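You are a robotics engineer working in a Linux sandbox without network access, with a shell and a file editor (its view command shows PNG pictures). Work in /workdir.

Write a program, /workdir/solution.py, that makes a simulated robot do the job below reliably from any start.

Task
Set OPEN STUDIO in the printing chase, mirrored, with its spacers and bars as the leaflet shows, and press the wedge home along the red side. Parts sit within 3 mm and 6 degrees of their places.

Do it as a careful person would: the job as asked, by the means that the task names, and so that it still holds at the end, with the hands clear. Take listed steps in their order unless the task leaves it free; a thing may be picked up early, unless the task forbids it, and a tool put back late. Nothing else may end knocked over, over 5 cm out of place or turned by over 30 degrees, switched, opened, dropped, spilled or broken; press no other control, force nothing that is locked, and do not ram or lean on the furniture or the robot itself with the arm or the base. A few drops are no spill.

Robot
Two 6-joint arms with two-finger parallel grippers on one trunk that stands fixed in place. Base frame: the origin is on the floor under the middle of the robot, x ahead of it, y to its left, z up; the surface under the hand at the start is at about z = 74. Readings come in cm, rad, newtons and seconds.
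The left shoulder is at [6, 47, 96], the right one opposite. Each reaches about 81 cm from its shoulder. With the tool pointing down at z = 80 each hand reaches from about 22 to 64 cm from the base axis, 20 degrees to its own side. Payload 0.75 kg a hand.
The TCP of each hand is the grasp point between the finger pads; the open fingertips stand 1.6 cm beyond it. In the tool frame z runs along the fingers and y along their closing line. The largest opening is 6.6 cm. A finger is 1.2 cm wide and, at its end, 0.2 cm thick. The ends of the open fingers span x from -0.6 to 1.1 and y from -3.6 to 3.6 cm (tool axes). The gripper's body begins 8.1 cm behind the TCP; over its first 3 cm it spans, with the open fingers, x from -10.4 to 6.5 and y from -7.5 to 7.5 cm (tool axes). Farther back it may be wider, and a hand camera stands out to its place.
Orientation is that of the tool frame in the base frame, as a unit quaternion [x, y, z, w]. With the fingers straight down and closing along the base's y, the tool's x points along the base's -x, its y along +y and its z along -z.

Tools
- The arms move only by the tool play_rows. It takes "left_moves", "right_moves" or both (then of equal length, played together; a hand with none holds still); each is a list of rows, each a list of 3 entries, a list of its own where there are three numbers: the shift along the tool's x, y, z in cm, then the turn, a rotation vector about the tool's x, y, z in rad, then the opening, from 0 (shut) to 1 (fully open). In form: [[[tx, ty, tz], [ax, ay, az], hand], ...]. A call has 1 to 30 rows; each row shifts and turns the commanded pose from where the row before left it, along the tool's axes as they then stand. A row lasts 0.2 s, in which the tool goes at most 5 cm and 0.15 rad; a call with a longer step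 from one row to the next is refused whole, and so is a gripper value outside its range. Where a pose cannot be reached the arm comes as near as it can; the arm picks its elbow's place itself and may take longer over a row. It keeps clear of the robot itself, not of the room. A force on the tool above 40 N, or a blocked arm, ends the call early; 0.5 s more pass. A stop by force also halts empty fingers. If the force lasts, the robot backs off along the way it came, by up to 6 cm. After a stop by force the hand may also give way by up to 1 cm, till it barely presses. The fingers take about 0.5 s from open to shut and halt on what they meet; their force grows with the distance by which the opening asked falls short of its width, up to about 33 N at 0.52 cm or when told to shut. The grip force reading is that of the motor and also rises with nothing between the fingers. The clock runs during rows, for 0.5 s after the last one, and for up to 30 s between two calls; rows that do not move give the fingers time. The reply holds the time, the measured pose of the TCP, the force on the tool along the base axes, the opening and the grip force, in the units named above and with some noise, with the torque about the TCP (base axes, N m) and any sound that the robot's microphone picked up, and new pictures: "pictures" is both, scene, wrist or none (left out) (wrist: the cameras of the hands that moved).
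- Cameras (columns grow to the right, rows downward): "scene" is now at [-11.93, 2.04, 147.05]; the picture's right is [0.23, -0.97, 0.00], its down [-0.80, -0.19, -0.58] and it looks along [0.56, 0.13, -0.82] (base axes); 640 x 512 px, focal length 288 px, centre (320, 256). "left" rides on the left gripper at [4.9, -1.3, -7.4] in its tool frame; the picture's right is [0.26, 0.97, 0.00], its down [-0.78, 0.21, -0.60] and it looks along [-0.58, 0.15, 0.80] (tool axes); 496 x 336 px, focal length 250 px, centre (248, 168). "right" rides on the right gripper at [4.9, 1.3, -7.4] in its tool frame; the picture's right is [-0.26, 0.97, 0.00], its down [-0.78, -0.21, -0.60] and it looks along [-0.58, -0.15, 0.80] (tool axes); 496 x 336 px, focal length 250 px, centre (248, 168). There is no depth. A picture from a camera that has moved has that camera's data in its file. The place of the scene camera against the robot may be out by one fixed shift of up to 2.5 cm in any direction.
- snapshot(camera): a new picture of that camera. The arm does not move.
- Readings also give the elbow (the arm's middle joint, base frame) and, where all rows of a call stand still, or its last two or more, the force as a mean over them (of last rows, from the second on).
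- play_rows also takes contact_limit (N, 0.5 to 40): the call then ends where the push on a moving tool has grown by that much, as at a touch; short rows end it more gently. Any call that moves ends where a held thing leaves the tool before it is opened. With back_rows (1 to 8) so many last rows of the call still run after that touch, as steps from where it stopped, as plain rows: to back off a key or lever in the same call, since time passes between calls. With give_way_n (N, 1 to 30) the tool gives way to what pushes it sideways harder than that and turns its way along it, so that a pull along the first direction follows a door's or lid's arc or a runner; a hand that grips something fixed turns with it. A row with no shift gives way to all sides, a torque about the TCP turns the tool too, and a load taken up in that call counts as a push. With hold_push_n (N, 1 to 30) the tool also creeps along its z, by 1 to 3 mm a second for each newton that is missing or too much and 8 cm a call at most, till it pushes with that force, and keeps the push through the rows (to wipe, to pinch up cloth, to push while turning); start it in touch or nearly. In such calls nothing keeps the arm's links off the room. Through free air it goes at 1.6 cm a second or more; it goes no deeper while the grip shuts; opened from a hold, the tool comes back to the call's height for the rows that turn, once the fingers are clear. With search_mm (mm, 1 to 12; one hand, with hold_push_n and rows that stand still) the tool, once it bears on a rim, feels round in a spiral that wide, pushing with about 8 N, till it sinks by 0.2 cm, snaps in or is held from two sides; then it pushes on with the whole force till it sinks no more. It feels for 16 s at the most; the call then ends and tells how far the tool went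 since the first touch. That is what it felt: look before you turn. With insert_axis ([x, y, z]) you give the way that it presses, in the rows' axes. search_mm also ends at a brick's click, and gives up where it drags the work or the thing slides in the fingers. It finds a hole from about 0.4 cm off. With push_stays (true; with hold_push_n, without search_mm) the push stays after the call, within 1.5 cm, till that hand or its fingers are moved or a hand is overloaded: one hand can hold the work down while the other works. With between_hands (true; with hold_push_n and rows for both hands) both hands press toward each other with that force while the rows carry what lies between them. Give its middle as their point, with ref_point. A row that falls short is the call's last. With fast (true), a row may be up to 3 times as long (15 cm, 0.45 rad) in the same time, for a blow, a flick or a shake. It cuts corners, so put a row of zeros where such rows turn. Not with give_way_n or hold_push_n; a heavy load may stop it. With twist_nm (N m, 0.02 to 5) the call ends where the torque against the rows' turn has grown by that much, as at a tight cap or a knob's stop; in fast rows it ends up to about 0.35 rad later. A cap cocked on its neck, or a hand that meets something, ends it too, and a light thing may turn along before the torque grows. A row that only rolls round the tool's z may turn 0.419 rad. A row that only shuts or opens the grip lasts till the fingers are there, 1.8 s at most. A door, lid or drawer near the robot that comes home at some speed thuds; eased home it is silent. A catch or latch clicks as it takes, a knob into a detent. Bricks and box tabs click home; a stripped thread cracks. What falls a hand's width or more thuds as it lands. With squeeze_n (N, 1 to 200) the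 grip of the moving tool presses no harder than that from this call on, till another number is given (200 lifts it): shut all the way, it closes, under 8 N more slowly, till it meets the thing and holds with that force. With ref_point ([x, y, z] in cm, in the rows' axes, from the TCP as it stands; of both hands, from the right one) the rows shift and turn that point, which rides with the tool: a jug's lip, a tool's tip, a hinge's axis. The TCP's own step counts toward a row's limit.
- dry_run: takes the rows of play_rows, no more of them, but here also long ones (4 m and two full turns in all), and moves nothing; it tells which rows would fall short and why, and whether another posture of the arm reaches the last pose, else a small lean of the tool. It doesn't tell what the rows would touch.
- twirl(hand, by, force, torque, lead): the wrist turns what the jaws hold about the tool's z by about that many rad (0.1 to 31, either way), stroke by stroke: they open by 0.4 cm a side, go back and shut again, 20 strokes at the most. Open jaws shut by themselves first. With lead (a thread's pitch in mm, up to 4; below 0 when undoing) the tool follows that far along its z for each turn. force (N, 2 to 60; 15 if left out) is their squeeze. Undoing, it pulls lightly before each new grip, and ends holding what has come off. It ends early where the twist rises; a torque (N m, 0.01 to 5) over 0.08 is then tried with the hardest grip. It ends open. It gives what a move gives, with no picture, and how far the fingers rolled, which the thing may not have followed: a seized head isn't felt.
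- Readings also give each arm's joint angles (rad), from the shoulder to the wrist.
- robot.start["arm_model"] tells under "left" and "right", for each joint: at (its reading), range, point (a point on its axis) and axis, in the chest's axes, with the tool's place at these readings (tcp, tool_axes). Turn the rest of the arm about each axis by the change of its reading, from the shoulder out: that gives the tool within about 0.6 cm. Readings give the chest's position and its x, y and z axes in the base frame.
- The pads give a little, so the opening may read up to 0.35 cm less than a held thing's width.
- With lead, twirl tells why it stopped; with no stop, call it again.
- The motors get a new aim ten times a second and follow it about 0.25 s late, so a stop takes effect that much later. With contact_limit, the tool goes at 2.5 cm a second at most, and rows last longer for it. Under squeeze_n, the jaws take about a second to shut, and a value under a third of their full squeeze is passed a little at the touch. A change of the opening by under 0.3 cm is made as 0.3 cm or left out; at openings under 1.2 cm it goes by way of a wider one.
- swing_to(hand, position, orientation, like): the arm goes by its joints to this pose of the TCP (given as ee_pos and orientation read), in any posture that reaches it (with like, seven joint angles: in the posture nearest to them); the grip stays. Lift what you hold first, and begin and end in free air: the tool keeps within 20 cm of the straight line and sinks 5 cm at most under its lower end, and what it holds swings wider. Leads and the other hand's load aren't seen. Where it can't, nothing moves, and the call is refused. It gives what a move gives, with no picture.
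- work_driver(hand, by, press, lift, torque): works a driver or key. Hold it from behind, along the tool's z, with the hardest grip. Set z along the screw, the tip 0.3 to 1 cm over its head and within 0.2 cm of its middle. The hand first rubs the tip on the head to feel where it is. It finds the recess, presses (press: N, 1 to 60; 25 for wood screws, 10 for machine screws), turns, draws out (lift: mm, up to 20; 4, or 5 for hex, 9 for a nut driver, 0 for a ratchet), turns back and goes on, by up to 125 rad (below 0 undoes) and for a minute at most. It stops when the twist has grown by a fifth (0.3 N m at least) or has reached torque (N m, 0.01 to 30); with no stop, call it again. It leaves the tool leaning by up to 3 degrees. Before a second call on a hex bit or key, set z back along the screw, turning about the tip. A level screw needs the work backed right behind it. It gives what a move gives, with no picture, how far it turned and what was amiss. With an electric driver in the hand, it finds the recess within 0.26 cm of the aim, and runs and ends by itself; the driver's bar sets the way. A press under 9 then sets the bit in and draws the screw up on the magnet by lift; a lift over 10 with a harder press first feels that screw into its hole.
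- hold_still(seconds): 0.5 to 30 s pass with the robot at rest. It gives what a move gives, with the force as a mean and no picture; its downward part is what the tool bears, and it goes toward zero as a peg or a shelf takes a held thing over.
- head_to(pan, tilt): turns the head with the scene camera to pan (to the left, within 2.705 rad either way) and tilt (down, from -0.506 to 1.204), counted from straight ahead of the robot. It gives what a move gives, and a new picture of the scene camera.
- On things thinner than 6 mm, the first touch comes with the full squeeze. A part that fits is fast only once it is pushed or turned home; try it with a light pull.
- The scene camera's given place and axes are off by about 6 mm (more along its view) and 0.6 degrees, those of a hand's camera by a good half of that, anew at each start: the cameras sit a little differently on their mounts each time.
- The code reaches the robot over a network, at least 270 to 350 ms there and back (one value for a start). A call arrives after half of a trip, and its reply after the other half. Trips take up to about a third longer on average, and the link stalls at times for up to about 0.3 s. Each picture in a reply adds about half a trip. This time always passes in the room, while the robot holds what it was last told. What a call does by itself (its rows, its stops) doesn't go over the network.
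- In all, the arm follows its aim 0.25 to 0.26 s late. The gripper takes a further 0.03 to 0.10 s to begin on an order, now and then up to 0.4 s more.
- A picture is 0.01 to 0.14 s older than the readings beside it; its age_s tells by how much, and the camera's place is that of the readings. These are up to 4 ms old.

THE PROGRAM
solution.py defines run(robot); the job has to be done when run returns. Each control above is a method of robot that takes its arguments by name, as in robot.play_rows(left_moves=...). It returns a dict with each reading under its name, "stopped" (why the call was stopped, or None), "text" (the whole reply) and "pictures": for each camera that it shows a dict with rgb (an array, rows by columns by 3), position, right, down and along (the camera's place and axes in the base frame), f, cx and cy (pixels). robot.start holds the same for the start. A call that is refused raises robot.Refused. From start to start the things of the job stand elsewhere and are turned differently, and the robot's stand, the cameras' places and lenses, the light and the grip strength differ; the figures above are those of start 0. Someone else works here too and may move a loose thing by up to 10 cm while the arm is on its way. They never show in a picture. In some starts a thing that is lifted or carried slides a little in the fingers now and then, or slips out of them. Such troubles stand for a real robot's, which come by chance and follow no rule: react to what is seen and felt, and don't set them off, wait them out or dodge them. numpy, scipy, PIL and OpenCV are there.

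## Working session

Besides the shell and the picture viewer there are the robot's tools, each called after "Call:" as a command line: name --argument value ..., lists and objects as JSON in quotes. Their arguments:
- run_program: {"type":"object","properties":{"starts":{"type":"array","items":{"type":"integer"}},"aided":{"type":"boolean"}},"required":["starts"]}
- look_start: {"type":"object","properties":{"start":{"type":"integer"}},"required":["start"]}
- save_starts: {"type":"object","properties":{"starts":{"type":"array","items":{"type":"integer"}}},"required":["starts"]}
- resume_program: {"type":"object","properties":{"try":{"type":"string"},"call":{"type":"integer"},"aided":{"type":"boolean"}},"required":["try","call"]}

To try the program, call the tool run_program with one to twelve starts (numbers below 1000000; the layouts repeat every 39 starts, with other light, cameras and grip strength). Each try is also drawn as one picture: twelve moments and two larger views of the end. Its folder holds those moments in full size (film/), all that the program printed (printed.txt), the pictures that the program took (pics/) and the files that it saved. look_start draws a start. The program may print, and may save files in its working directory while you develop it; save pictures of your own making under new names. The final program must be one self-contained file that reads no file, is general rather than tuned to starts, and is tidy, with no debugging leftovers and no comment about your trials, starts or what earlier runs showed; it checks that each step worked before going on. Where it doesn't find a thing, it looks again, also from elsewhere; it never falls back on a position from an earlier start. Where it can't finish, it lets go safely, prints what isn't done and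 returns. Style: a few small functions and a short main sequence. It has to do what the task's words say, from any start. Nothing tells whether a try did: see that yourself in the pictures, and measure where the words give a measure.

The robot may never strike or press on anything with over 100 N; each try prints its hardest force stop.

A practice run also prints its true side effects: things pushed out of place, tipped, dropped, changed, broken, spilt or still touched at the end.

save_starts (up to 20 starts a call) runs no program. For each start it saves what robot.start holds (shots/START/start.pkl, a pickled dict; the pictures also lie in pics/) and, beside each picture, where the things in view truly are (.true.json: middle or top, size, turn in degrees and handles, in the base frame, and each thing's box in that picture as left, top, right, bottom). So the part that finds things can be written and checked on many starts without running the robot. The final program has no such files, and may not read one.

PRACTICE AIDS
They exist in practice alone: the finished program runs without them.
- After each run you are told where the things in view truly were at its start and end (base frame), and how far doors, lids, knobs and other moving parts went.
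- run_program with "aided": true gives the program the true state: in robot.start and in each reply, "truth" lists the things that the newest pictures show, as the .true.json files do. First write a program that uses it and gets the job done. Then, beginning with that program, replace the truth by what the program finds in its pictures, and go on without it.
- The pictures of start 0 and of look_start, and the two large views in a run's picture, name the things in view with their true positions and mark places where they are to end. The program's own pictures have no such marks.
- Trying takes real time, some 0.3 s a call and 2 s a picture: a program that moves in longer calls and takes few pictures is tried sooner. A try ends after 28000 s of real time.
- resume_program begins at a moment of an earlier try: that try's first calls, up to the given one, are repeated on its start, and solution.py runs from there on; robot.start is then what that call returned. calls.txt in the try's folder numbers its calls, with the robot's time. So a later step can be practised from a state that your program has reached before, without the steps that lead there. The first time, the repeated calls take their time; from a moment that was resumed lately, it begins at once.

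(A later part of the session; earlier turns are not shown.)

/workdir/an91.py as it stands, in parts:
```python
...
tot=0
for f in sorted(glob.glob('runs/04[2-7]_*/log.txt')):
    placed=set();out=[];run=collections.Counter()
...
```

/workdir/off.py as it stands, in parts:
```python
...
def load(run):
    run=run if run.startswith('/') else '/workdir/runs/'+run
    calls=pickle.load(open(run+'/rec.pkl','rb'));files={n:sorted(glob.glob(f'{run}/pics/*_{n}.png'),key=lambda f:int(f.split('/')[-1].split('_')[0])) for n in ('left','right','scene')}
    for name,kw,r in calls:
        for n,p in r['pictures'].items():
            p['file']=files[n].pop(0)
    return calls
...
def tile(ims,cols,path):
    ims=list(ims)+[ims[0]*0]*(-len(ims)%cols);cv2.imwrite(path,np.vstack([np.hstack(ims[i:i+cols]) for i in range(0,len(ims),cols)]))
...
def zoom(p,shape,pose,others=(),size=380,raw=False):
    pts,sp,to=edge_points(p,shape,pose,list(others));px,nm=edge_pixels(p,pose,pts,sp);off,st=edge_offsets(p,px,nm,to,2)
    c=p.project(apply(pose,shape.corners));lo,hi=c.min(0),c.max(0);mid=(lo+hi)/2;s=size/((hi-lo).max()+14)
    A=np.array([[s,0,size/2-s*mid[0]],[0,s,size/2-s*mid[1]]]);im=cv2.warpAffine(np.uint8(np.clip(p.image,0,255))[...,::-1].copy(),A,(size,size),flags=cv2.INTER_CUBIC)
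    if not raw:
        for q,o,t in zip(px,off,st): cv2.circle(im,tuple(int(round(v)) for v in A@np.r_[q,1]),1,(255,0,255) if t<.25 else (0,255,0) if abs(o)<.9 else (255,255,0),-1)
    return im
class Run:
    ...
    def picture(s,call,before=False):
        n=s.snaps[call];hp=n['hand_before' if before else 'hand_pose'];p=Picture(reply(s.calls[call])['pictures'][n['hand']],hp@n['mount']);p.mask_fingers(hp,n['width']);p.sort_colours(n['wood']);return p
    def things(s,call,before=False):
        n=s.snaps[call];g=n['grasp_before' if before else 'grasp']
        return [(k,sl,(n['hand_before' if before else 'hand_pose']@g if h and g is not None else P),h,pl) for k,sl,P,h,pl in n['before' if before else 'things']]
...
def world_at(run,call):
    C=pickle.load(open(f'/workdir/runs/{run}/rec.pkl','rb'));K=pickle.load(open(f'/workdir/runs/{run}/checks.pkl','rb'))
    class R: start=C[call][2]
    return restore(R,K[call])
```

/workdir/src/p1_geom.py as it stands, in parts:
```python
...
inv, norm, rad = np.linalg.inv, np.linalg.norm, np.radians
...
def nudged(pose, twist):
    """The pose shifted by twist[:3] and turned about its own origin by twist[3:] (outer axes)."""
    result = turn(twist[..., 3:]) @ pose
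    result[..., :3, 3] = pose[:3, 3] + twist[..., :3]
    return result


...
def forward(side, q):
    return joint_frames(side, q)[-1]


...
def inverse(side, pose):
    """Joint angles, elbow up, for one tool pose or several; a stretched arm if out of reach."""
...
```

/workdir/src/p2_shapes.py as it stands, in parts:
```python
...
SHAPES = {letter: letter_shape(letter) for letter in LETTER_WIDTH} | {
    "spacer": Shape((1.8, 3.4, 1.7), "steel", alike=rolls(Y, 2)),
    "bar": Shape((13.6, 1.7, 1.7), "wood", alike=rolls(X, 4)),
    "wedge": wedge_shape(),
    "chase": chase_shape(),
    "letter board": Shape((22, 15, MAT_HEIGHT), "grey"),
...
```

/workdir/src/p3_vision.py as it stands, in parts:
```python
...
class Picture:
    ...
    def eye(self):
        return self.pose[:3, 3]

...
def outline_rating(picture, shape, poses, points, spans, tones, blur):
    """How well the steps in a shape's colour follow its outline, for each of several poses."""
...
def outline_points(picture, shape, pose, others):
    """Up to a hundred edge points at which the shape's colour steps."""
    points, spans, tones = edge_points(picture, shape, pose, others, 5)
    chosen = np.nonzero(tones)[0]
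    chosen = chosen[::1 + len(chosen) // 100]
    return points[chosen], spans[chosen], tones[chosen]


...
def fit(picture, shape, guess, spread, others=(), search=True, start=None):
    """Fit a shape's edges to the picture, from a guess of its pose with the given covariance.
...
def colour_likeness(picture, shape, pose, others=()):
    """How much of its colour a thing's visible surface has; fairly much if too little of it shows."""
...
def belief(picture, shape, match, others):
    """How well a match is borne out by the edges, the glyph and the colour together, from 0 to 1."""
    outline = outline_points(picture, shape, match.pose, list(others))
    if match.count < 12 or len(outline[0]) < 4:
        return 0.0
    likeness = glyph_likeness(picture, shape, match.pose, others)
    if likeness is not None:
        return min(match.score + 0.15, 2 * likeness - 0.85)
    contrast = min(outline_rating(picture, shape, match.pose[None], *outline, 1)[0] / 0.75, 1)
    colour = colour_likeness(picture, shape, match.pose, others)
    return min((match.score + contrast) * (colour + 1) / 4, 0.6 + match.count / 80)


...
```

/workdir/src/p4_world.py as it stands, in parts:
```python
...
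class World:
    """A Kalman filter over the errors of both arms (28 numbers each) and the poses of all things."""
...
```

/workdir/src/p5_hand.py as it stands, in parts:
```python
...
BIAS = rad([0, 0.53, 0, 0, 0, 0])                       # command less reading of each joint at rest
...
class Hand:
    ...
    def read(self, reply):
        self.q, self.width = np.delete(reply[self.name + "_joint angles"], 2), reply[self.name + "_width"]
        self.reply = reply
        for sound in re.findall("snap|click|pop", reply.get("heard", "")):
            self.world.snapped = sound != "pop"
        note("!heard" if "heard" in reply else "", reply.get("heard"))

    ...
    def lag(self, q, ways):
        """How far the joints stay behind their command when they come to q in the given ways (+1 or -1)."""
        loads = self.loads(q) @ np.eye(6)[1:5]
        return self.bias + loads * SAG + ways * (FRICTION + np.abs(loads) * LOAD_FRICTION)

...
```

```bash
cd /workdir && cat src/p5_hand.py
```

```text
# ---------------------------------------------------------------- a hand: soft joints, a camera and a gripper

BIAS = rad([0, 0.53, 0, 0, 0, 0])                       # command less reading of each joint at rest
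SAG = rad([0, 1.5, 0.87, 0.83, 0.6, 0])                 # how that grows with the joint's load
FRICTION = rad([0.25, 0.25, 0.48, 0.15, 0.14, 0.35])    # and how much more it is in the way that the joint moved
LOAD_FRICTION = rad([0, 0.53, 0, 0, 0, 0])
STIFFNESS = np.array([68, 110, 150, 60, 130, 20]) * 100  # N cm a rad
ROBOT_BODY = Shape((1, 1, 1), "dark", boxes=[((-30, -70, 0), (18.5, 70, 84.7)), ((-9, 35, 0), (13.5, 59, 103)),
                                             ((-9, -59, 0), (13.5, -35, 103))])


class Hand:
    def __init__(self, world, name):
        self.robot, self.world, self.name, self.side = world.robot, world, name, SIDES[name]
        self.cells = slice(0, 28) if name == "left" else slice(28, 56)
        self.read(self.robot.start)
        self.bias, self.last_view, self.opening = BIAS, self.q, OPENING
        self.command = self.q + self.lag(self.q, 0)
        self.mounts, self.shades = [], []   # what the first pictures told of the camera's place and the table's colour
        self.mount = (shift(4.85, 1.285 * self.side, -7.385) @ turn(Z, rad(-165.18 * self.side))
                      @ turn(Y, rad(36.63)) @ turn(Z, -np.pi / 2))
        self.nominal_mount = self.mount
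        self.held = self.grasp = None       # the thing in the fingers and its pose in the hand's frame
        self.held_width, self.out = 0, True     # out: not parked
        self.oriented = False               # whether its camera has seen the chase

    def read(self, reply):
        self.q, self.width = np.delete(reply[self.name + "_joint angles"], 2), reply[self.name + "_width"]
        self.reply = reply
        for sound in re.findall("snap|click|pop", reply.get("heard", "")):
            self.world.snapped = sound != "pop"
        note("!heard" if "heard" in reply else "", reply.get("heard"))

    # The true pose differs from the read one by joint offsets, sag, and twists at the base and the tool.

    def error_frames(self):
        errors = self.world.errors[self.cells]
        base = nudged(shift(shoulder(self.side)), errors[10:16]) @ shift(-shoulder(self.side))
        return base, nudged(np.eye(4), errors[16:22] + errors[22:])

    def loads(self, q):
        """Lever of a weight at the tool about each of the four middle joints, in half metres."""
        frames = joint_frames(self.side, q)
        moments = [np.cross(frames[j][..., :3, :3] @ joint_axes(self.side)[j],
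                            frames[-1][..., :3, 3] - frames[j][..., :3, 3])[..., 2] for j in range(1, 5)]
        return np.stack(moments, -1) / 50

    def joint_errors(self, q):
        errors = self.world.errors[self.cells]
        return errors[:6] + (self.loads(q) * errors[6:10]) @ np.eye(6)[1:5]

    def pose_at(self, q):
        base, tool = self.error_frames()
        return base @ forward(self.side, q + self.joint_errors(q)) @ tool

    def joints_for(self, pose):
        base, tool = self.error_frames()
        q = inverse(self.side, inv(base) @ pose @ inv(tool))
        return q - self.joint_errors(q - self.joint_errors(q))

    def error_slopes(self):
        pose, joints = self.pose, jacobian(self.side, self.q + self.joint_errors(self.q))
        axes = np.kron(np.eye(2), pose[:3, :3])
        return np.c_[joints, joints[:, 1:5] * self.loads(self.q), lever(pose[:3, 3] - shoulder(self.side)), axes, axes]

    @property
    def pose(self):
        return self.pose_at(self.q)

    @property
    def other(self):
        return self.world.hands[self.name == "left"]

    def reaches(self, poses):
        return within_range(self.joints_for(poses))

    # Moving

    def lag(self, q, ways):
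        """How far the joints stay behind their command when they come to q in the given ways (+1 or -1)."""
        loads = self.loads(q) @ np.eye(6)[1:5]
        return self.bias + loads * SAG + ways * (FRICTION + np.abs(loads) * LOAD_FRICTION)

    def play(self, commands, **options):
        """Send joint commands as rows of tool steps; False if the robot ended the call early."""
        stations = [self.command]
        for command in commands:
            count = int(np.abs(command - stations[-1]).sum() / 0.135) + 2
            stations += list(np.linspace(stations[-1], command, count)[1:])
        stations = np.array(stations)
        poses = forward(self.side, stations)
        steps = [twist_between(np.eye(4), inv(a) @ b) for a, b in zip(poses, poses[1:])]
        rows = [[step[:3].tolist(), step[3:].tolist(), self.opening / OPENING] for step in steps]
        for first in range(0, len(rows), 30):
            self.read(self.robot.play_rows(**{self.name + "_moves": rows[first:first + 30]}, **options))
            if self.held:
                self.held.pose = self.pose @ self.grasp
            unreached = re.search(r"out of reach.*?row (\d+)", self.reply["text"])
            if unreached or self.reply["stopped"]:
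                note("!cut short", self.reply["stopped"], [(k, v) for k, v in self.reply.items() if "reach" in k])
                self.command = self.q if self.reply["stopped"] else stations[first + int(unreached[1]) - 1]
                return False
        self.command = commands[-1]
        return True

    def drive(self, path, learn=True, friction=1):
        """Take the joints through a path, commanding ahead by their lag and learning from the miss."""
        ways = np.sign(np.round(np.diff(np.vstack([self.q, path]), axis=0), 6))
        leads = self.lag(path, ways * friction)
        commands = np.vstack([self.q + leads[0], path + leads])
        gap = int(np.abs(commands[0] - self.command).sum() / 0.07) + 1
        if not self.play(np.vstack([np.linspace(self.command, commands[0], gap + 1)[1:], commands[1:]])):
            raise Trouble(f"the {self.name} arm was stopped: {self.reply['stopped'] or 'out of reach'}")
        if learn:
            self.bias = self.bias + 0.25 * np.clip(path[-1] - self.q, -0.012, 0.012) * np.abs(ways[-1])

    def line(self, target, stride=0.7, learn=True):
        """Move the hand straight to a nearby pose."""
        start = self.pose
        twist = twist_between(start, target)
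        count = int(max(norm(twist[:3]) / stride, norm(twist[3:]) / 0.05)) + 1
        path = self.joints_for(nudged(start, np.linspace(0, 1, count + 1)[1:, None] * twist))
        if not within_range(path, 0.04 + np.abs(self.q - np.clip(self.q, JOINT_MIN, JOINT_MAX))).all():
            raise Trouble(f"the {self.name} arm cannot reach along its way")
        self.drive(path, learn)

    def settle(self, target, tolerance=0.1):
        """Go to a pose, then trim it with as few joints as will do, since each one that moves adds scatter."""
        scale, error, friction, bias = np.array([1, 1, 1, 5, 5, 5]), np.zeros(6), 1, self.bias
        self.line(target)
        for _ in range(5):
            before, error = error, twist_between(self.pose, target) * scale
            friction *= 0.5 if error @ before < 0 else 1        # an overshoot shows that there is less
            if norm(error[:3]) > 1.1 or (norm(error[:3]) < tolerance and norm(error[3:]) < 2 * tolerance):
                break
            slopes = self.error_slopes()[:, :6] * scale[:, None] * grid(*[(0, 1)] * 6)[1:, None]
            steps = np.linalg.pinv(slopes) @ error
            costs = norm((slopes @ steps[..., None])[..., 0] - error, axis=1) ** 2 + (slopes ** 2).sum((1, 2)) * 4e-6
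            self.drive(self.q + steps[costs.argmin()][None], friction=friction)
        note("settled", norm(self.pose[:3, 3] - target[:3, 3]))
        if norm(self.pose[:3, 3] - target[:3, 3]) > 0.35:
            self.bias = bias        # misses in contact tell nothing of the lag
            raise Trouble(f"the {self.name} hand has met something")

    def bear(self, pose, force, friction=0):
        """Command a pose and, beyond it, what the joints give when the tool exerts a force (N) there."""
        q = self.joints_for(pose)
        command = q + self.lag(q, friction * np.sign(q - self.q)) + force @ jacobian(self.side, q)[:3] / STIFFNESS
        return self.play(np.linspace(self.command, command, 5)[1:])

    def shove(self, target, down=0):
        """Go on level to a pose in steps, with as much force as the friction needs and a given force downward."""
        start, way, force = self.pose, twist_between(self.pose, target), np.zeros(3)
        for share in (*np.linspace(0, 1, int(norm(way[:3])) + 2)[1:], 1, 1, 1, 1):
            goal = nudged(start, way * share)
            moved = self.bear(goal, force - down * Z, 0.7)
            miss = (goal - self.pose)[:3, 3] * (1, 1, 0)
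            force = np.clip(force + 1.6 * miss, -24, 24)
            note("shove", force, (goal - self.pose)[:3, 3], self.reply[self.name + "_wrist_force"])
            if not moved or norm(miss) > 3.5 or (share == 1 and norm(miss) < 0.5):
                break

    def ease(self, offset):
        """Take the force off what the hand presses on, by a step too short to carry anything away."""
        self.drive(self.joints_for(shift(offset) @ self.pose)[None], learn=False)

    def set_opening(self, opening, **options):
        before, self.opening = self.opening, float(np.clip(opening, 0, OPENING))
        if self.opening != before:
            self.play(np.array([self.command] * 2), **options)

    def rise(self, height, way=Z):
        """Back off by up to this much, as far as the arm reaches."""
        for target in shift(np.outer(np.linspace(height, 0.5, 4), way)) @ self.pose:
            if within_range(self.joints_for(target), 0.03):
                return self.line(target, stride=1.2, learn=False)

    # Holding

    def take(self, thing, width, squeeze=200):
        """Shut the fingers on a thing, which lines itself up between them."""
        opening, tips = self.opening, shift(TIP_MIDDLE, 0, TIP)
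        self.set_opening(0, squeeze_n=squeeze)
        note("take", thing, width, self.width, inv(self.pose) @ thing.pose)
        if not -0.55 < self.width - width < 0.3:
            self.set_opening(opening)
            thing.misses += 1
            raise Trouble(f"the fingers missed the {thing.kind}")
        grasp = inv(self.pose) @ thing.pose
        across = grasp[:3, np.abs(grasp[1, :3]).argmax()]
        self.grasp = tips @ turn(np.cross(across * np.sign(across[1]), Y)) @ inv(tips) @ grasp
        self.grasp[1, 3] = 0
        self.held, self.held_width = thing, self.width
        thing.held, thing.placed, thing.failures, thing.setbacks = True, False, [], 0

    def release(self, more):
        """Open the fingers by so much more than the held thing's width."""
        thing, self.held = self.held, None
        self.set_opening(self.held_width + 0.2 + more)
        thing.held = self.other.held is thing
        if not thing.held:
            pose = levelled(thing.pose)
            pose[2, 3] = self.world.ground(thing.position) + thing.shape.height(pose)
            self.world.reset(thing, pose, TUMBLED * 0.6)

    def fit_load(self, picture, grasp, deviations=(0.1, 0.04, 0.08, 0.015, 0.01, 0.02)):
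        """The likeliest pose of the held thing, if it may have moved by so much about the fingertips."""
        pose, arm = self.pose @ grasp, grasp[:3, 3] - (TIP_MIDDLE, 0, TIP)
        root = np.kron(np.eye(2), self.pose[:3, :3]) @ lever(arm) * deviations
        starts = nudged(pose, grid(np.linspace(-1.5, 1.5, 7), (0,), (0,), (0,), (-1.5, 0, 1.5), (0,)) @ root.T)
        matches = [fit(picture, self.held.shape, pose, root @ root.T, search=start is None, start=start)
                   for start in (None, *starts)]
        moves = [norm(inv(root) @ twist_between(pose, match.pose)) for match in matches]
        return matches[np.argmax([match.score - 0.004 * move ** 2 for match, move in zip(matches, moves)])]

    def inspect_load(self, picture):
        """Measure how the held thing sits in the fingers; False if it does not show there."""
        match = self.fit_load(picture, self.grasp)
        if match.score < 0.8:
            slipped = self.fit_load(picture, self.grasp, (0.45, 0.04, 0.45, 0.05, 0.15, 0.03))
            match = slipped if slipped.score > match.score + 0.15 * (match.score > 0.68) else match
        note("load", self.held, match, twist_between(self.grasp, inv(self.pose) @ match.pose))
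        if match.score > 0.68:
            self.grasp, self.held.pose = inv(self.pose) @ match.pose, match.pose
        return match.score > 0.68

    # Keeping clear

    def balls(self, width, load=None):
        """The hand's balls, with points on the edges of a load (shape, pose in the hand)."""
        if load is None:
            return hand_balls(width)
        shape, grasp = load
        points = grid(*[np.linspace(-half, half, int(half * 1.6) + 2) for half in shape.half])
        return np.vstack([hand_balls(width), np.c_[apply(grasp, points), np.zeros(len(points))]])

    def clearance(self, poses, balls, without=()):
        """Least gap to the things, the table and the robot at each of the poses; the body counts as wider."""
        points = apply(poses, balls[:, :3])
        low, high = points.min((0, 1)) - 6, points.max((0, 1)) + 6
        near = [(shape, pose) for shape, pose in self.world.placed(self.held, *without)
                if ((pose[:3, 3] + shape.radius > low) & (pose[:3, 3] - shape.radius < high)).all()]
        if self.other.held and self.other.held not in without:
            near.append((HAND, self.other.pose))
        gaps = Solids(near + [(ROBOT_BODY, UPRIGHT)]).distance(points.reshape(-1, 3)).reshape(points.shape[:2])
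        return (np.minimum(gaps, points[..., 2] - TABLE) - balls[:, 3] - 0.3 * (balls[:, 3] > 0)).min(1)

    def joint_path(self, stations, stride):
        """Joint angles from station to station, in steps that move the tool by the stride at most."""
        path = []
        for a, b in zip(stations, stations[1:]):
            travel = norm(np.diff(forward(self.side, np.linspace(a, b, 5))[:, :3, 3], axis=0), axis=1).max() * 4
            path += list(np.linspace(a, b, int(max(travel / stride, np.abs(b - a).sum() / 0.13)) + 2)[1:])

    def travel(self, target):
        """Go to a pose by a way that is clear, staying as low as the things on the table allow."""
        balls = self.balls(round(max(self.width, self.opening), 1), self.held and (self.held.shape, self.grasp))
        ends, goal = np.array([self.pose, target]), self.joints_for(target)
        margins = np.minimum(self.clearance(ends, balls) - 0.15, 1.0)
        detours = grid((0, -4, -9, -15, 4.5, 9.5), (0, -6, 6), (0, 1.5, 3.5, 7, 12))
        for detour in sorted(detours, key=lambda detour: norm(detour * (1.5, 1.6, 1))):
            stations = [self.q, *self.joints_for(shift(detour) @ ends)[:2 * detour.any()], goal]
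            if not within_range(np.array(stations[1:]), 0.04).all():
                continue
            path = self.joint_path(stations, 2.2 if self.held else 3.2)
            poses = self.pose_at(path)
            needed = np.minimum(margins + 0.25 * norm(poses[:, None, :3, 3] - ends[:, :3, 3], axis=2), 1).min(1)
            if (self.clearance(poses, balls) > needed).all():
                return self.fly(path)
        raise NoWay(f"the {self.name} arm finds no clear way")

    def fly(self, path):
        """Drive through free air, where a wide miss means that the robot's command is not what it is taken for."""
        bias = self.bias
        self.drive(path)
        if norm(self.pose[:3, 3] - self.pose_at(path[-1])[:3, 3]) > 0.9:
            note("!resync", self.q - path[-1])
            self.command, self.bias = self.command + self.q - path[-1], bias
            self.drive(self.joint_path([self.q, path[-1]], 1))

    def park(self):
        if self.out:
            self.travel(shift(29, -41 * self.side, 98) @ DOWN)
            self.out = False

    def make_way(self):
        """Get the other hand out of this one's way."""
        self.other.park()
        self.out = True

    # Seeing

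    def calibrate(self, data):
        """Find where the camera sits from the open fingertips in its picture."""
        picture, about_eye = Picture(data, self.nominal_mount), lever(-self.nominal_mount[:3, 3])
        spread = about_eye @ np.diag([0.3, 0.3, 0.45, 0.003, 0.003, 0.003]) ** 2 @ about_eye.T
        match = fit(picture, FINGERTIPS, UPRIGHT, spread)
        if match.score > 0.8:
            self.mounts.append(twist_between(self.nominal_mount, inv(match.pose) @ self.nominal_mount))
            self.mount = nudged(self.nominal_mount, np.median(self.mounts, 0))

    def see(self):
        """Take a picture and bring the known things up to date with it."""
        self.read(self.robot.play_rows(**{self.name + "_moves": [[[0, 0, 0], [0, 0, 0], self.opening / OPENING]]},
                                       pictures="wrist"))
        data = self.reply["pictures"][self.name]
        return self.study(data)

    def study(self, data):
        """Check the load and track the known things in a camera's data; gives the picture."""
        if self.width > OPENING - 0.1 and len(self.mounts) < 3:
            self.calibrate(data)
        self.world.drift(self, norm(self.q - self.last_view))
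        self.last_view, picture = self.q, Picture(data, self.pose @ self.mount)
        picture.mask_fingers(self.pose, self.width)
        if len(self.shades) < 8:
            self.shades.append(picture.table_shades())
        picture.sort_colours(table_colour(self.shades))
        self.world.count += 1
        if self.held and self.inspect_load(picture):
            self.held.seen = self.world.count
        self.world.observe(self, picture)
        return picture

    def aim(self, point, distance, bearing):
        """A clear pose from which the camera sees a point, as nearly from the given direction as it can."""
        outward = np.cross(point - shoulder(self.side), Z)
        outward /= norm(outward)
        yaw, lean, roll = rad(grid(range(0, 360, 20), (-15, 0, 15, 30, 45), (-20, 0, 20))).T
        poses = turn(outward, lean) @ turn(np.cross(outward, Z), roll) @ turn(Z, yaw) @ DOWN
        sights = (poses @ self.mount)[:, :3, :3] @ (0, -0.22, 0.975)
        poses[:, :3, 3] = point - distance * sights - apply(poses, self.mount[:3, 3])
        joints, balls, solids = self.joints_for(poses), hand_balls(OPENING), Solids(
            [(thing.shape, thing.pose) for thing in self.world.all("leaflet")])
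        costs = norm(sights + bearing / norm(bearing), axis=1) + 0.08 * norm(joints - self.q, axis=1)
        for k in np.argsort(costs):
            if (within_range(joints[k]) and self.clearance(poses[k][None], balls)[0] > 2
                    and not solids.hide(point - distance * sights[k], point[None])[0]):
                return poses[k]
        return None
```

```bash
cd /workdir && grep -c resync runs/04[4-7]*/log.txt runs/05[02]*/log.txt | grep -v ':0' | sed 's/runs\///; s/\/log.txt//' | tr '\n' ' '; echo; grep 'resync\|cut short' runs/052_start211/log.txt | head -24 | cut -c1-150; cat calls.py; python3 calls.py 052_start211 1247 1271
```

```text
044_start110:1 044_start80:1 045_start116:1 045_start140:1 047_start139:1 047_start150:1 047_start172:1 047_start191:1 052_start211:49 052_start212:6 052_start224:1 052_start227:1 
 864 !resync [ 0.02  0.01  0.01  0.02 -0.02 -0.  ]
 955 !resync [ 0.01 -0.02  0.02  0.   -0.04  0.01]
 976 !resync [-0.01 -0.01  0.01 -0.02 -0.03  0.01]
 980 !resync [ 0.03  0.    0.01  0.02 -0.01 -0.01]
 984 !resync [-0.02  0.01 -0.03 -0.01  0.02 -0.  ]
 990 !resync [ 0.01  0.02  0.02  0.04 -0.01 -0.04]
1007 !resync [-0.01 -0.   -0.01 -0.    0.01 -0.01]
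1011 !resync [ 0.01 -0.    0.04  0.03 -0.02 -0.03]
1015 !resync [-0.02 -0.01  0.    0.02  0.01 -0.04]
1023 !resync [ 0.01 -0.02  0.04  0.01 -0.02 -0.01]
1050 !resync [ 0.    0.    0.03  0.01 -0.04 -0.01]
1052 !resync [-0.02 -0.   -0.01 -0.02  0.01  0.01]
1059 !resync [ 0.02 -0.02  0.01 -0.03  0.01  0.06]
1063 !resync [-0.03 -0.    0.03 -0.01 -0.03 -0.02]
1069 !resync [-0.01 -0.01 -0.01 -0.01  0.02 -0.02]
1075 !resync [ 0.01 -0.02  0.06  0.02 -0.02  0.  ]
1086 !resync [-0.03 -0.    0.03 -0.   -0.05 -0.04]
1095 !resync [ 0.01 -0.01 -0.02 -0.02  0.01  0.05]
1100 !resync [-0.01 -0.01  0.03 -0.   -0.01 -0.02]
1201 !resync [-0.02 -0.    0.   -0.01  0.01 -0.01]
1218 !resync [ 0.01  0.02 -0.04 -0.    0.02  0.03]
1251 !resync [-0.   -0.02  0.06 -0.02 -0.03  0.01]
1297 !resync [ 0.01  0.01  0.02 -0.   -0.02  0.  ]
1365 !resync [ 0.02  0.02 -0.02  0.02  0.01  0.02]
"""calls.py run a b : compact list of calls"""
import sys,pickle,numpy as np
np.set_printoptions(precision=2,suppress=True,linewidth=200)
C=pickle.load(open(f'/workdir/runs/{sys.argv[1]}/rec.pkl','rb'))
for k in range(int(sys.argv[2]),min(int(sys.argv[3])+1,len(C))):
    n,kw,r=C[k];h='left' if 'left_moves' in kw else 'right';m=kw.get(h+'_moves',[])
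    print(k,h[0],len(m),'sum',np.sum([x[0] for x in m],0),'op%.2f'%(m[-1][2]*6.6),'pos',np.array(r[h+'_ee_pos']),'F',np.array(r[h+'_wrist_force']),'w',r[h+'_width'],r[h+'_finger_force'],'PIC'*bool(r['pictures']),r['stopped'] or '',{a:b for a,b in r.items() if 'sound' in a or 'hear' in a or 'reach' in a} or '',{a:b for a,b in kw.items() if 'moves' not in a and a!='pictures'} or '')
1247 l 2 sum [-0.04 -0.06  0.04] op6.00 pos [59.3  45.42 77.31] F [ 6.9 -0.1 -0.6] w 5.98 0.0    
1248 l 2 sum [ 0. -0.  0.] op0.00 pos [59.12 45.46 77.25] F [-2.8  0.8  0.4] w 3.29 33.1    {'squeeze_n': 200}
1249 l 4 sum [ 0.29  0.19 -4.53] op0.00 pos [58.96 45.38 80.45] F [-1.3 -0.1 -4. ] w 3.29 32.9    
1250 l 30 sum [ -1.07 -20.56  -2.99] op0.00 pos [48.34 21.82 81.33] F [ 7.9 -5.4 -1.9] w 3.29 32.3    
1251 l 15 sum [11.25  3.28  2.06] op0.00 pos [38.72 13.43 79.53] F [ 2.  -0.2  2.6] w 3.29 32.7    
1252 l 3 sum [ 1.95 -0.55 -0.98] op0.00 pos [39.18 11.96 79.84] F [-5.8  6.9  0.5] w 3.29 33.2    
1253 l 1 sum [0 0 0] op0.00 pos [39.19 11.93 79.85] F [-4.   4.3  0.1] w 3.29 33.1 PIC   
1254 l 18 sum [-1.52  0.94  0.38] op0.00 pos [38.1  11.88 79.7 ] F [1.1 0.  2.5] w 3.29 33.7    
1255 l 1 sum [0 0 0] op0.00 pos [38.07 11.9  79.63] F [ 0.6 -1.2  2.8] w 3.29 33.1 PIC   
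1256 l 2 sum [ 1.02 -0.88 -1.55] op0.00 pos [38.24 11.9  79.86] F [-0.6 -0.2 -4.5] w 3.29 32.9    
1257 l 2 sum [-0.63  0.3   0.69] op0.00 pos [38.28 11.93 79.91] F [-1.  -0.6 -0.5] w 3.29 32.6    
1258 l 2 sum [0.13 0.06 0.06] op0.00 pos [38.42 11.99 79.92] F [-0.6  0.3  0.7] w 3.29 33.3    
1259 l 2 sum [-0.05  0.02 -0.02] op0.00 pos [38.45 11.99 79.92] F [-0.3  0.3  0.4] w 3.29 32.5    
1260 l 2 sum [-0.03 -0.01 -0.  ] op0.00 pos [38.4  12.18 79.88] F [-4.3  4.2 -0.4] w 3.29 32.9    
1261 l 2 sum [ 0.06  0.01 -0.  ] op0.00 pos [38.47 12.11 79.89] F [-1.6  1.5  0. ] w 3.29 33.2    
1262 l 5 sum [-1.24  0.35  2.81] op0.00 pos [38.54 12.13 78.38] F [-3.9  7.  18. ] w 3.29 32.7    
1263 l 2 sum [ 0.32 -0.04  0.06] op0.00 pos [38.53 12.13 78.23] F [-7.7 10.8 17.7] w 3.29 32.4    
1264 l 2 sum [-0.03  0.01  0.13] op0.00 pos [38.54 12.21 78.04] F [-8.4 11.6 17.3] w 3.31 32.7    
1265 l 2 sum [ 0.14  0.19 -0.3 ] op0.00 pos [38.54 12.2  77.9 ] F [-2.2  6.1 13.6] w 3.29 33.3    
1266 l 3 sum [-0.18 -0.05  0.42] op0.00 pos [38.59 12.22 77.85] F [-6.4 10.1 15. ] w 3.29 32.7    
1267 l 2 sum [0.1  0.05 0.1 ] op0.00 pos [38.62 12.24 77.76] F [-5.9  9.8 14.2] w 3.29 32.6    
1268 l 4 sum [ 0.86 -0.26  0.25] op0.00 pos [38.84 12.23 77.05] F [-8.4 16.3 11.3] w 3.29 33.4    
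1269 l 4 sum [ 0.06 -0.05  0.5 ] op0.00 pos [39.01 12.33 76.64] F [-10.1  17.5  14.2] w 3.29 32.9    
1270 l 3 sum [-1.44 -0.63 -0.89] op0.00 pos [38.96 12.33 76.65] F [0.5 0.2 4.8] w 3.29 33.0    
1271 l 2 sum [0. 0. 0.] op3.99 pos [38.8  12.25 76.64] F [ 0.  -0.6  2. ] w 3.94 0.1    
```

```bash
cd /workdir && export OMP_NUM_THREADS=1 && cat > an100.py <<'E'
from off import *
np.set_printoptions(precision=1,suppress=True,linewidth=200)
run=sys.argv[1];C=pickle.load(open(f'runs/{run}/rec.pkl','rb'));K=pickle.load(open(f'runs/{run}/checks.pkl','rb'))
class R: start=C[0][2]
w=World(R)
for h in w.hands:
    pose=forward(h.side,h.command);res=[]
    for k,(n,kw,r) in enumerate(C):
        m=kw.get(h.name+'_moves') if k else None
        if not m: continue
        for t,a,_ in m: pose=pose@nudged(np.eye(4),np.r_[t,a])
        q=np.delete(r[h.name+'_joint angles'],2)
        if r['stopped']: pose=forward(h.side,q)
        d=inverse(h.side,pose)-q-h.lag(q,0)
        res.append((k,np.degrees(d),[x for x in r if 'reach' in x]))
    print(h.name)
    for i in range(0,len(res),max(1,len(res)//22)):
        b=res[i:i+max(1,len(res)//22)];print(b[0][0],np.median([x[1] for x in b],0),[x[0] for x in b if x[2]])
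for k in list(K)[::3]:
    ww=world_at(run,k);print(k,*[np.degrees(h.bias-BIAS) for h in ww.hands])
E
python3 an100.py 052_start211
```

```text
left
1 [ 0.1  0.4 -0.1  0.   0.1  0. ] []
187 [-0.   0.6 -0.4  0.   0.2 -0.2] []
376 [ 0.2  0.3 -0.   0.1  0.  -0.1] []
547 [ 0.3 -0.5  0.8  0.3 -0.1 -0.3] []
666 [ 0.2 -0.6  0.7  0.1 -0.4  0.1] []
731 [ 0.1 -0.5  0.8  0.  -0.5  0. ] []
867 [ 0.1 -0.8  1.8  0.  -0.9 -0. ] []
932 [-0.1 -0.7  1.4  0.  -0.6 -0.3] []
997 [-0.1 -0.   1.1 -0.1 -0.4 -0.6] []
1071 [ 0.2 -0.5  1.6 -0.1 -1.  -0.4] []
1148 [ 0.1 -0.6  1.4 -0.1 -1.  -0.1] []
1213 [ 0.2 -0.3  1.   0.2 -0.9 -0.4] []
1278 [ 0.5 -0.4  1.6 -0.1 -1.  -0.1] []
1343 [ 0.3 -0.6  1.1 -0.1 -0.7 -0.1] []
1408 [ 0.5 -0.6  1.  -0.2 -0.8  0.1] []
1473 [ 0.4 -0.8  1.  -0.1 -0.6  0. ] []
1570 [ 0.1 -0.2  1.6 -0.1 -0.9  0.1] []
1635 [ 0.1 -0.5  1.3 -0.1 -0.7  0. ] []
1700 [ 0.4 -0.5  1.4 -0.2 -0.9  0.5] []
1765 [ 0.4 -0.4  0.9  0.  -0.6  0.2] []
1830 [ 0.5 -0.2  0.7 -0.  -0.6  0.5] []
1895 [ 0.3  0.3  0.2 -0.4 -0.6  0.6] []
1960 [ 0.3 -0.7  1.3 -0.1 -0.3  0.7] []
right
2 [ 0.1  0.7 -0.2 -0.2  0.1  0.1] []
57 [-0.   0.7 -0.3  0.3  0.2 -0.5] []
81 [ 0.1  0.   0.1  0.   0.1 -0. ] []
105 [ 0.3  0.6  0.3  0.  -0.1 -0.1] []
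138 [ 0.2 -0.3  0.1  0.2 -0.1 -0.2] []
186 [ 0.2  0.4  0.4  0.1 -0.4  0.1] []
242 [ 0.2  0.4  0.7  0.1 -0.4 -0.1] []
266 [ 0.2 -0.6  0.9  0.  -0.5 -0.4] []
290 [ 0.3 -0.   1.2  0.1 -0.6  0.3] []
323 [ 0.1 -0.5  1.3  0.4 -0.7 -0.3] []
365 [ 0.3 -0.1  1.5  0.2 -0.9 -0.4] []
427 [ 0.3 -1.   2.1  0.2 -1.2 -0.5] []
451 [ 0.2 -1.6  2.6 -0.  -1.7 -0.4] []
475 [ 0.1 -0.9  2.3 -0.1 -1.1  0.1] []
508 [-0.  -0.5  2.1  0.5 -1.3 -0.5] []
593 [ 0.  -1.1  2.6  0.2 -1.6  0.1] []
617 [ 0.2 -1.2  2.3  0.5 -1.2 -0.7] []
769 [ 0.3 -1.3  2.2 -0.8 -1.1  1.7] []
793 [ 0.3 -1.3  2.1 -0.  -1.7  0.1] []
846 [ 0.1 -1.6  2.7  0.8 -1.4 -1.1] []
1056 [ 0.1 -1.6  3.   0.1 -1.9 -0.4] []
1541 [ 0.2 -1.7  3.6 -0.3 -2.   0.8] []
1565 [-1.3 -1.8  1.7  0.1  0.1 -1.3] []
581 [ 0.1 -0.4  0.5  0.4 -0.2 -0.4] [-0.3 -1.2  2.   0.2 -1.  -0.4]
635 [-0.  -0.3  0.3  0.3 -0.1 -0.4] [ 0.2 -1.3  2.3  0.6 -1.3 -0.5]
701 [ 0.1 -0.6  0.8  0.  -0.4  0. ] [ 0.  -1.3  2.1  0.5 -1.2 -0.5]
743 [ 0.1 -0.6  0.6 -0.  -0.3 -0.1] [ 0.  -1.3  2.1  0.5 -1.2 -0.5]
800 [ 0.1 -0.5  0.5  0.  -0.3  0.1] [ 0.3 -1.2  2.2 -0.1 -1.4  0.4]
879 [-0.1 -0.6  0.9  0.1 -0.5 -0.1] [ 0.2 -1.2  2.4  1.  -1.4 -1. ]
933 [ 0.  -1.1  2.1 -0.1 -1.1 -0.1] [ 0.2 -1.2  2.4  1.  -1.4 -1. ]Traceback (most recent call last):
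  File "/workdir/an100.py", line 20, in <module>
    ww=world_at(run,k);print(k,*[np.degrees(h.bias-BIAS) for h in ww.hands])
  File "/workdir/off.py", line 56, in world_at
    return restore(R,K[call])
  File "sol", line 2413, in restore
IndexError: list index out of range
```

```bash
cd /workdir && export OMP_NUM_THREADS=1 && cat > an101.py <<'E'
from off import *
np.set_printoptions(precision=1,suppress=True,linewidth=200)
for d in sorted(glob.glob('runs/050_*')):
    run=d[5:];K=pickle.load(open(f'runs/{run}/checks.pkl','rb'))
    ww=world_at(run,list(K)[-1]);print(run,*[np.degrees(h.bias-BIAS) for h in ww.hands])
E
python3 an101.py; grep ' bar' runs/052_start211/log.txt | grep -v 'board' | awk '$1<525' | grep 'found\|unfit\|track' | awk '{print}' | grep -- ',-2[0-4]\.' | cut -c1-120 | head -60
```

```text
050_start195 [-0.4 -0.3  0.4  0.6 -0.4 -0.7] [ 0.2 -0.5  0.3  0.1  0.2  0.5]
050_start196 [ 0.1 -0.2 -0.1  0.4  0.  -0.4] [ 0.  -0.4  0.3  0.2 -0.2 -0.2]
050_start197 [ 0.5 -0.6  0.4 -0.1  0.1  0.6] [-0.2  0.3 -1.1  0.   0.2  0.1]
050_start198 [ 0.1 -0.5  0.8 -0.1 -0.1 -0.1] [ 0.2 -0.4 -0.3  0.5  0.4 -0.6]
050_start201 [ 0.3 -0.5 -0.4  0.   0.4  0.5] [ 0.1 -0.4  0.3  0.3 -0.1 -0.2]
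050_start203 [-0.1 -0.5  0.5  0.2 -0.1 -0.2] [ 0.2 -0.  -0.7  0.1  1.   0.4]
050_start205 [-0.1 -0.3  0.1  0.1 -0.2  0.2] [-0.6 -0.2  0.3  0.2 -0.4 -0.6]
050_start206 [ 0.2 -0.4 -0.3  0.5  0.4 -0.3] [-0.   0.1 -0.5 -0.1  0.2  0.1]
050_start207 [ 0.1 -0.5  0.3 -0.1 -0.   0.3] [ 0.  -0.5  0.4  0.  -0.3  0.2]
050_start208 [ 0.1  0.   0.2 -0.1 -0.4  0.4] [-0.2 -0.5  0.2  0.1 -0.   0.1]
050_start209 [ 0.1 -0.3 -0.  -0.2  0.2  0.1] [-0.  -0.3  0.2  0.2  0.1 -0.1]
050_start210 [ 0.  -0.2 -0.3  0.2 -0.1  0.5] [-0.1 -0.6  0.7  0.1 -0.6 -0.2]
  47 found bar [s0.89 n86 (63.74,-22.90,74.80 y173.2 t1.7)] 0.69
  49 found bar [s0.88 n59 (63.65,-22.87,74.99 y173.1 t2.4)] 0.75
  51 track bar#19 [s0.73 n82 (63.63,-23.03,74.74 y173.0 t20.6)] 0.80 1.00
  53 track bar#19 [s0.83 n84 (63.74,-22.94,75.27 y172.9 t6.4)] 0.66 1.00
  53 found bar [s0.91 n83 (63.96,-22.92,74.91 y172.8 t1.7)] 0.70
  53 found bar [s0.28 n83 (63.84,-23.87,74.81 y163.4 t7.3)] 0.27
  55 track bar#19 [s0.94 n72 (63.73,-22.93,74.95 y173.0 t5.0)] 0.44 0.50
  55 unfit bar [s0.18 n48 (50.43,-21.39,74.95 y16.8 t7.0)] 0.22
  55 found bar [s0.12 n68 (52.57,-20.22,75.06 y150.1 t4.2)] 0.14
  57 track bar#19 [s0.99 n48 (63.72,-23.06,75.32 y173.1 t6.0)] 0.67 0.38
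  59 track bar#19 [s0.95 n55 (63.75,-22.92,74.92 y173.1 t4.9)] 0.70 0.38
  59 found bar [s0.23 n74 (49.91,-24.33,74.84 y16.5 t6.9)] 0.21
  59 found bar [s0.21 n79 (51.23,-22.98,75.24 y121.7 t5.1)] 0.18
  59 found bar [s0.14 n55 (49.33,-21.58,75.15 y21.8 t7.7)] 0.17
  61 track bar#19 [s0.89 n80 (63.73,-22.93,74.95 y173.1 t4.1)] 0.57 1.00
  61 unfit bar [s0.67 n54 (76.94,-20.35,75.61 y90.2 t1.8)] 0.66
  61 unfit bar [s0.63 n56 (77.22,-20.24,74.97 y87.1 t13.9)] 0.63
  63 found bar [s0.63 n85 (63.67,-23.50,76.05 y172.5 t17.1)] 0.73
  63 found bar [s0.24 n77 (71.24,-22.15,74.73 y165.8 t7.0)] 0.24
  65 unfit bar [s0.90 n80 (64.27,-22.61,73.80 y172.4 t3.8)] 0.89
  65 unfit bar [s0.65 n86 (62.48,-22.41,73.87 y172.3 t3.5)] 0.68
  68 unfit bar [s0.46 n37 (49.91,-20.36,75.19 y2.3 t12.4)] 0.50
  70 found bar [s0.44 n43 (57.33,-23.91,74.88 y146.8 t12.3)] 0.45
  70 found bar [s0.36 n45 (52.58,-22.03,75.95 y153.4 t3.0)] 0.44
  72 found bar [s0.37 n61 (45.62,-22.47,75.93 y65.4 t10.6)] 0.41
  72 unfit bar [s0.28 n48 (53.19,-20.98,75.38 y157.9 t21.5)] 0.32
  72 unfit bar [s0.21 n45 (51.60,-20.18,75.19 y14.0 t14.6)] 0.25
  75 found bar [s0.98 n84 (63.76,-22.81,74.98 y173.5 t1.4)] 0.78
  75 unfit bar [s0.39 n83 (71.62,-23.46,74.08 y171.9 t4.7)] 0.42
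  75 found bar [s0.31 n60 (71.84,-20.75,74.51 y166.4 t13.8)] 0.38
  75 found bar [s0.17 n81 (71.67,-21.88,75.10 y154.3 t6.6)] 0.19
  77 track bar#19 [s0.89 n82 (63.67,-22.94,74.96 y172.9 t0.2)] 0.65 1.00
  81 track bar#19 [s0.66 n51 (63.72,-22.91,74.88 y173.0 t0.1)] 0.63 0.62
  84 track bar#19 [s0.88 n45 (63.70,-22.92,74.68 y172.9 t0.1)] 0.77 0.50
  84 unfit bar [s0.91 n41 (64.02,-23.15,75.32 y169.1 t7.9)] 0.92
  84 unfit bar [s0.56 n56 (62.15,-22.48,74.41 y169.8 t6.5)] 0.65
  84 found bar [s0.49 n75 (58.41,-22.19,74.83 y173.5 t3.4)] 0.43
  84 found bar [s0.34 n67 (51.86,-23.83,75.15 y178.4 t17.7)] 0.34
  84 found bar [s0.43 n82 (52.97,-21.74,75.47 y170.6 t6.8)] 0.33
  87 track bar#19 [s0.86 n52 (63.71,-22.90,74.86 y173.0 t0.1)] 0.61 0.50
  89 track bar#19 [s0.96 n81 (63.73,-22.90,74.85 y172.9 t0.0)] 0.41 1.00
  89 unfit bar [s0.56 n22 (50.40,-20.27,74.62 y-0.1 t13.8)] 0.56
  93 unfit bar [s0.55 n64 (75.61,-20.51,76.46 y90.9 t34.4)] 0.61
  93 unfit bar [s0.52 n47 (50.42,-20.86,75.21 y-1.8 t14.3)] 0.41
  97 unfit bar [s0.28 n38 (53.25,-21.30,75.40 y163.6 t7.1)] 0.31
  97 found bar [s0.20 n69 (52.80,-22.36,75.01 y150.3 t9.9)] 0.25
 103 found bar [s0.31 n83 (54.46,-21.75,75.19 y171.3 t4.1)] 0.33
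 103 unfit bar [s0.26 n61 (70.75,-21.18,75.96 y74.5 t9.6)] 0.30
 103 unfit bar [s0.21 n63 (72.72,-20.98,75.46 y91.4 t5.4)] 0.27
 106 found bar [s0.33 n59 (53.06,-20.05,75.34 y160.3 t7.2)] 0.29
 114 unfit bar [s0.64 n34 (75.86,-21.13,74.84 y92.8 t18.3)] 0.78
 122 found bar [s0.46 n83 (76.73,-20.60,75.61 y89.8 t2.6)] 0.51
 122 unfit bar [s0.28 n79 (71.78,-20.56,74.40 y167.5 t9.2)] 0.27
 122 found bar [s0.18 n55 (71.51,-21.83,75.35 y155.8 t9.0)] 0.20
 122 found bar [s0.11 n68 (74.08,-20.08,75.85 y115.5 t3.2)] 0.17
 132 unfit bar [s0.52 n68 (75.92,-22.75,75.76 y90.4 t37.5)] 0.62
 132 found bar [s0.30 n86 (69.29,-21.63,76.36 y164.9 t11.5)] 0.35
 134 found bar [s0.77 n86 (63.94,-22.39,74.06 y173.5 t3.8)] 0.80
 136 track bar#19 [s0.81 n82 (63.55,-22.66,74.41 y173.9 t3.1)] 0.80 1.00
 146 track bar#19 [s0.96 n83 (63.71,-22.97,74.94 y173.2 t0.1)] 0.86 1.00
```

```bash
cd /workdir && export OMP_NUM_THREADS=1 && cat > an102.py <<'E'
from off import *
r=Run('052_start211');ims=[]
for c in (47,49,53,57,59,61,75,77,89,146):
    p=r.picture(c);T=r.things(c)
    P=[P for k,sl,P,_,_ in r.things(146) if k=='bar' and sl==19][0]
    oth=[(SHAPES[k],Q) for k,sl,Q,_,_ in T if not(k=='bar' and sl==19)]
    sh=SHAPES['bar'];m=fit(p,sh,P,np.diag([.3,.3,.1,.01,.01,.02])**2,oth)
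    o=outline_points(p,sh,m.pose,oth)
    print(c,round(m.score,2),m.count,'contrast',round(outline_rating(p,sh,m.pose[None],*o,1)[0]/.75,2),'colour',round(colour_likeness(p,sh,m.pose,oth),2),'belief',round(belief(p,sh,m,oth),2))
    im=zoom(p,sh,m.pose,oth,300,True);cv2.putText(im,str(c),(4,14),0,.5,(0,255,255),1);ims.append(im)
tile(ims,5,'v/a.png')
E
python3 an102.py; sed -n '/^LIT/,+3p' src/p2_shapes.py; grep -n 'def colour_at' -A8 src/p2_shapes.py
```

```text
47 0.9 86 contrast 0.48 colour 1 belief 0.69
49 0.87 85 contrast 0.61 colour 1 belief 0.74
53 0.91 80 contrast 0.48 colour 1 belief 0.7
57 1.0 50 contrast 0.35 colour 1 belief 0.68
59 0.96 53 contrast 0.47 colour 1 belief 0.71
61 0.92 80 contrast 0.27 colour 1 belief 0.6
75 0.96 84 contrast 0.54 colour 1 belief 0.75
77 0.93 82 contrast 0.41 colour 1 belief 0.67
89 0.96 81 contrast -0.08 colour 0.82 belief 0.4
146 0.99 83 contrast 0.75 colour 1 belief 0.87
LIT = ("steel", "wood", "brown")                            # colours of things known by their bright top
PIXEL = 0.16                                                # of a glyph's bitmap
UPRIGHT, HALF_TURN = np.eye(4), turn(Z, np.pi)
QUARTER_TURNS = [turn(axis, angle) for axis in (X, Z) for angle in (np.pi / 2, -np.pi / 2)]
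76:    def colour_at(self, pose):
77-        """A letter that has fallen over shows its brown body instead of its face."""
78-        return "brown" if self.glyph is not None and pose[2, 2] < 0.7 else self.colour
79-
80-    def height(self, pose):
81-        """How far the thing reaches above and below its middle."""
82-        return np.abs(pose[..., 2, :3]) @ self.half
83-
84-
```

View /workdir/v/a.png

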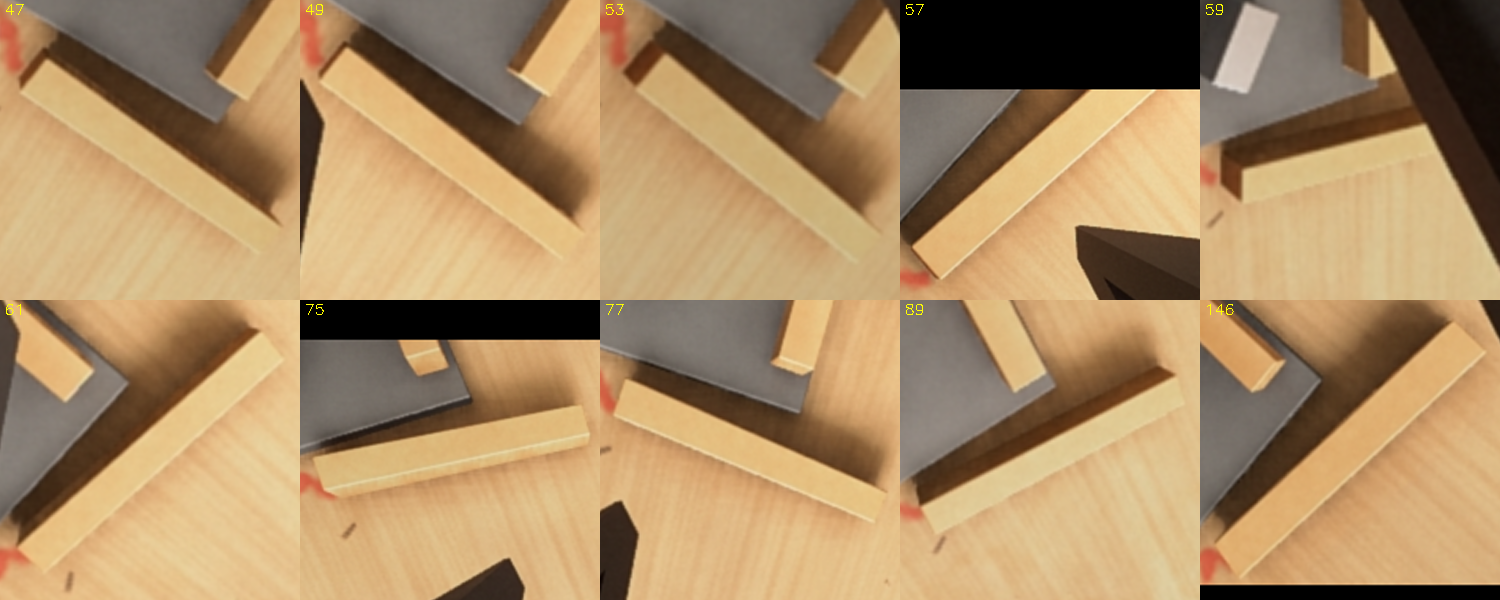

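```bash
cd /workdir && export OMP_NUM_THREADS=1 && cat > an103.py <<'E'
import glob,re,pickle,numpy as np
rows=[]
for d in sorted(glob.glob('runs/04[0-7]_*')+glob.glob('runs/05[02]_*')+glob.glob('runs/036*')):
    try: L=open(d+'/log.txt').read().split('\n');C=pickle.load(open(d+'/rec.pkl','rb'))
    except Exception: continue
    if not any('!chase' in l for l in L[:6000]) or 'resume' in open(d+'/printed.txt').read(): continue
    end=[int(l.split()[0]) for l in L if '!chase' in l][0]
    if end<20: continue
    tr={}
    for c in C[:end]:
        for t in c[2].get('truth',[]) or []:
            if 'spacing bar' in str(t.get('name','')): tr[tuple(np.round(t['middle'][:2]))]=t
    if not tr: print(d,'no truth');continue
    for l in L:
        m=re.match(r' *(\d+) (found|unfit|track) bar(#\d+)? \[s([\d.]+) n(\d+) \(([-\d.]+),([-\d.]+),([-\d.]+) y([-\d.]+).*\] ([-\d.]+)',l)
        if m and int(m[1])<end:
            p=np.array([float(m[6]),float(m[7])]);yaw=float(m[9])
            ok=any(np.linalg.norm(p-t['middle'][:2])<2.6 and abs((yaw-[v for k,v in t.items() if 'turn' in k][0]+90)%180-90)<10 for t in tr.values())
            rows.append((ok,float(m[4]),int(m[5]),float(m[10]),d[5:],m[1],m[2],*p,float(m[8]),yaw))
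print(len(rows),sum(r[0] for r in rows))
for r in sorted([r for r in rows if not r[0] and r[2]>=45],key=lambda r:-r[1])[:25]: print(r)
E
python3 an103.py 2>&1 | tail -32
```

```text
Traceback (most recent call last):
  File "/workdir/an103.py", line 12, in <module>
    if 'spacing bar' in str(t.get('name','')): tr[tuple(np.round(t['middle'][:2]))]=t
                                                                 ~^^^^^^^^^^
KeyError: 'middle'
```

```bash
cd /workdir && export OMP_NUM_THREADS=1 && python3 -c "
import pickle
C=pickle.load(open('runs/052_start211/rec.pkl','rb'));print([t for t in C[0][2]['truth'] if 'bar' in t['name']][:2])"; grep -n 'def true_misfit' -A16 src/dev.py
```

```text
[{'name': 'spacing bar', 'centre': [63.4, -10.7, 75.6], 'size': [13.6, 1.7, 1.7], 'yaw': -90.0, 'tilt': 0, 'foot_top_z': [74.8, 76.5]}, {'name': 'spacing bar', 'centre': [63.2, -21.7, 74.8], 'size': [13.6, 1.7, 1.7], 'yaw': 174.0, 'tilt': 90, 'foot_top_z': [74.0, 75.7]}]
68:def true_misfit(kind,slot):
69-    T=DEV['truth'];c=[t for t in T if kind_of(t)=='chase'];P=[t for t in T if kind_of(t)==kind]
70-    if c: DEV['chase']=c[0]
71-    if not P or 'chase' not in DEV: return 'n/a'
72-    c=DEV['chase'];C=shift(*c['centre'])@turn(Z,rad(c['yaw']));t=min(P,key=lambda t:norm(apply(C,slot[:3,3])-t['centre']))
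73-    d=apply(inv(C),t['centre'])-slot[:3,3]
74-    return f"true({d[0]:.1f},{d[1]:.1f},{d[2]:.1f} y{(t['yaw']-c['yaw']+90)%180-90:.0f} t{t['tilt']}) ch{c['centre'][:2]}{c['yaw']:.0f}"
75-SNAPS=[];CHECKS={}
76-def checkpoint(world):
77-    CHECKS[DEV['call']]=pickle.dumps(([dict(t.__dict__) for t in world.things],{k:[t.slot for t in v] if k=='forme' else v for k,v in world.__dict__.items() if k not in('things','hands','focus','robot')},[{k:v for k,v in h.__dict__.items() if k not in('world','held','robot','reply')} for h in world.hands]))
78-def restore(robot,blob):
79-    T,W,H=pickle.loads(blob);w=World(robot);w.__dict__.update(W)
80-    for d in T: t=Thing(d['kind'],d['pose'],d['slot']);t.__dict__.update(d);w.things.append(t)
81-    w.forme=[[t for t in w.things if t.slot==k][0] for k in w.forme]
82-    for h,d in zip(w.hands,H): h.shades=[d['wood']]*8 if 'wood' in d else [];h.__dict__.update(d);h.shades=[a if np.ndim(a)==2 else np.tile(a,(300,1)) for a in h.shades];h.robot=robot;h.read(robot.start)
83-    return w
84-_study=Hand.study
```

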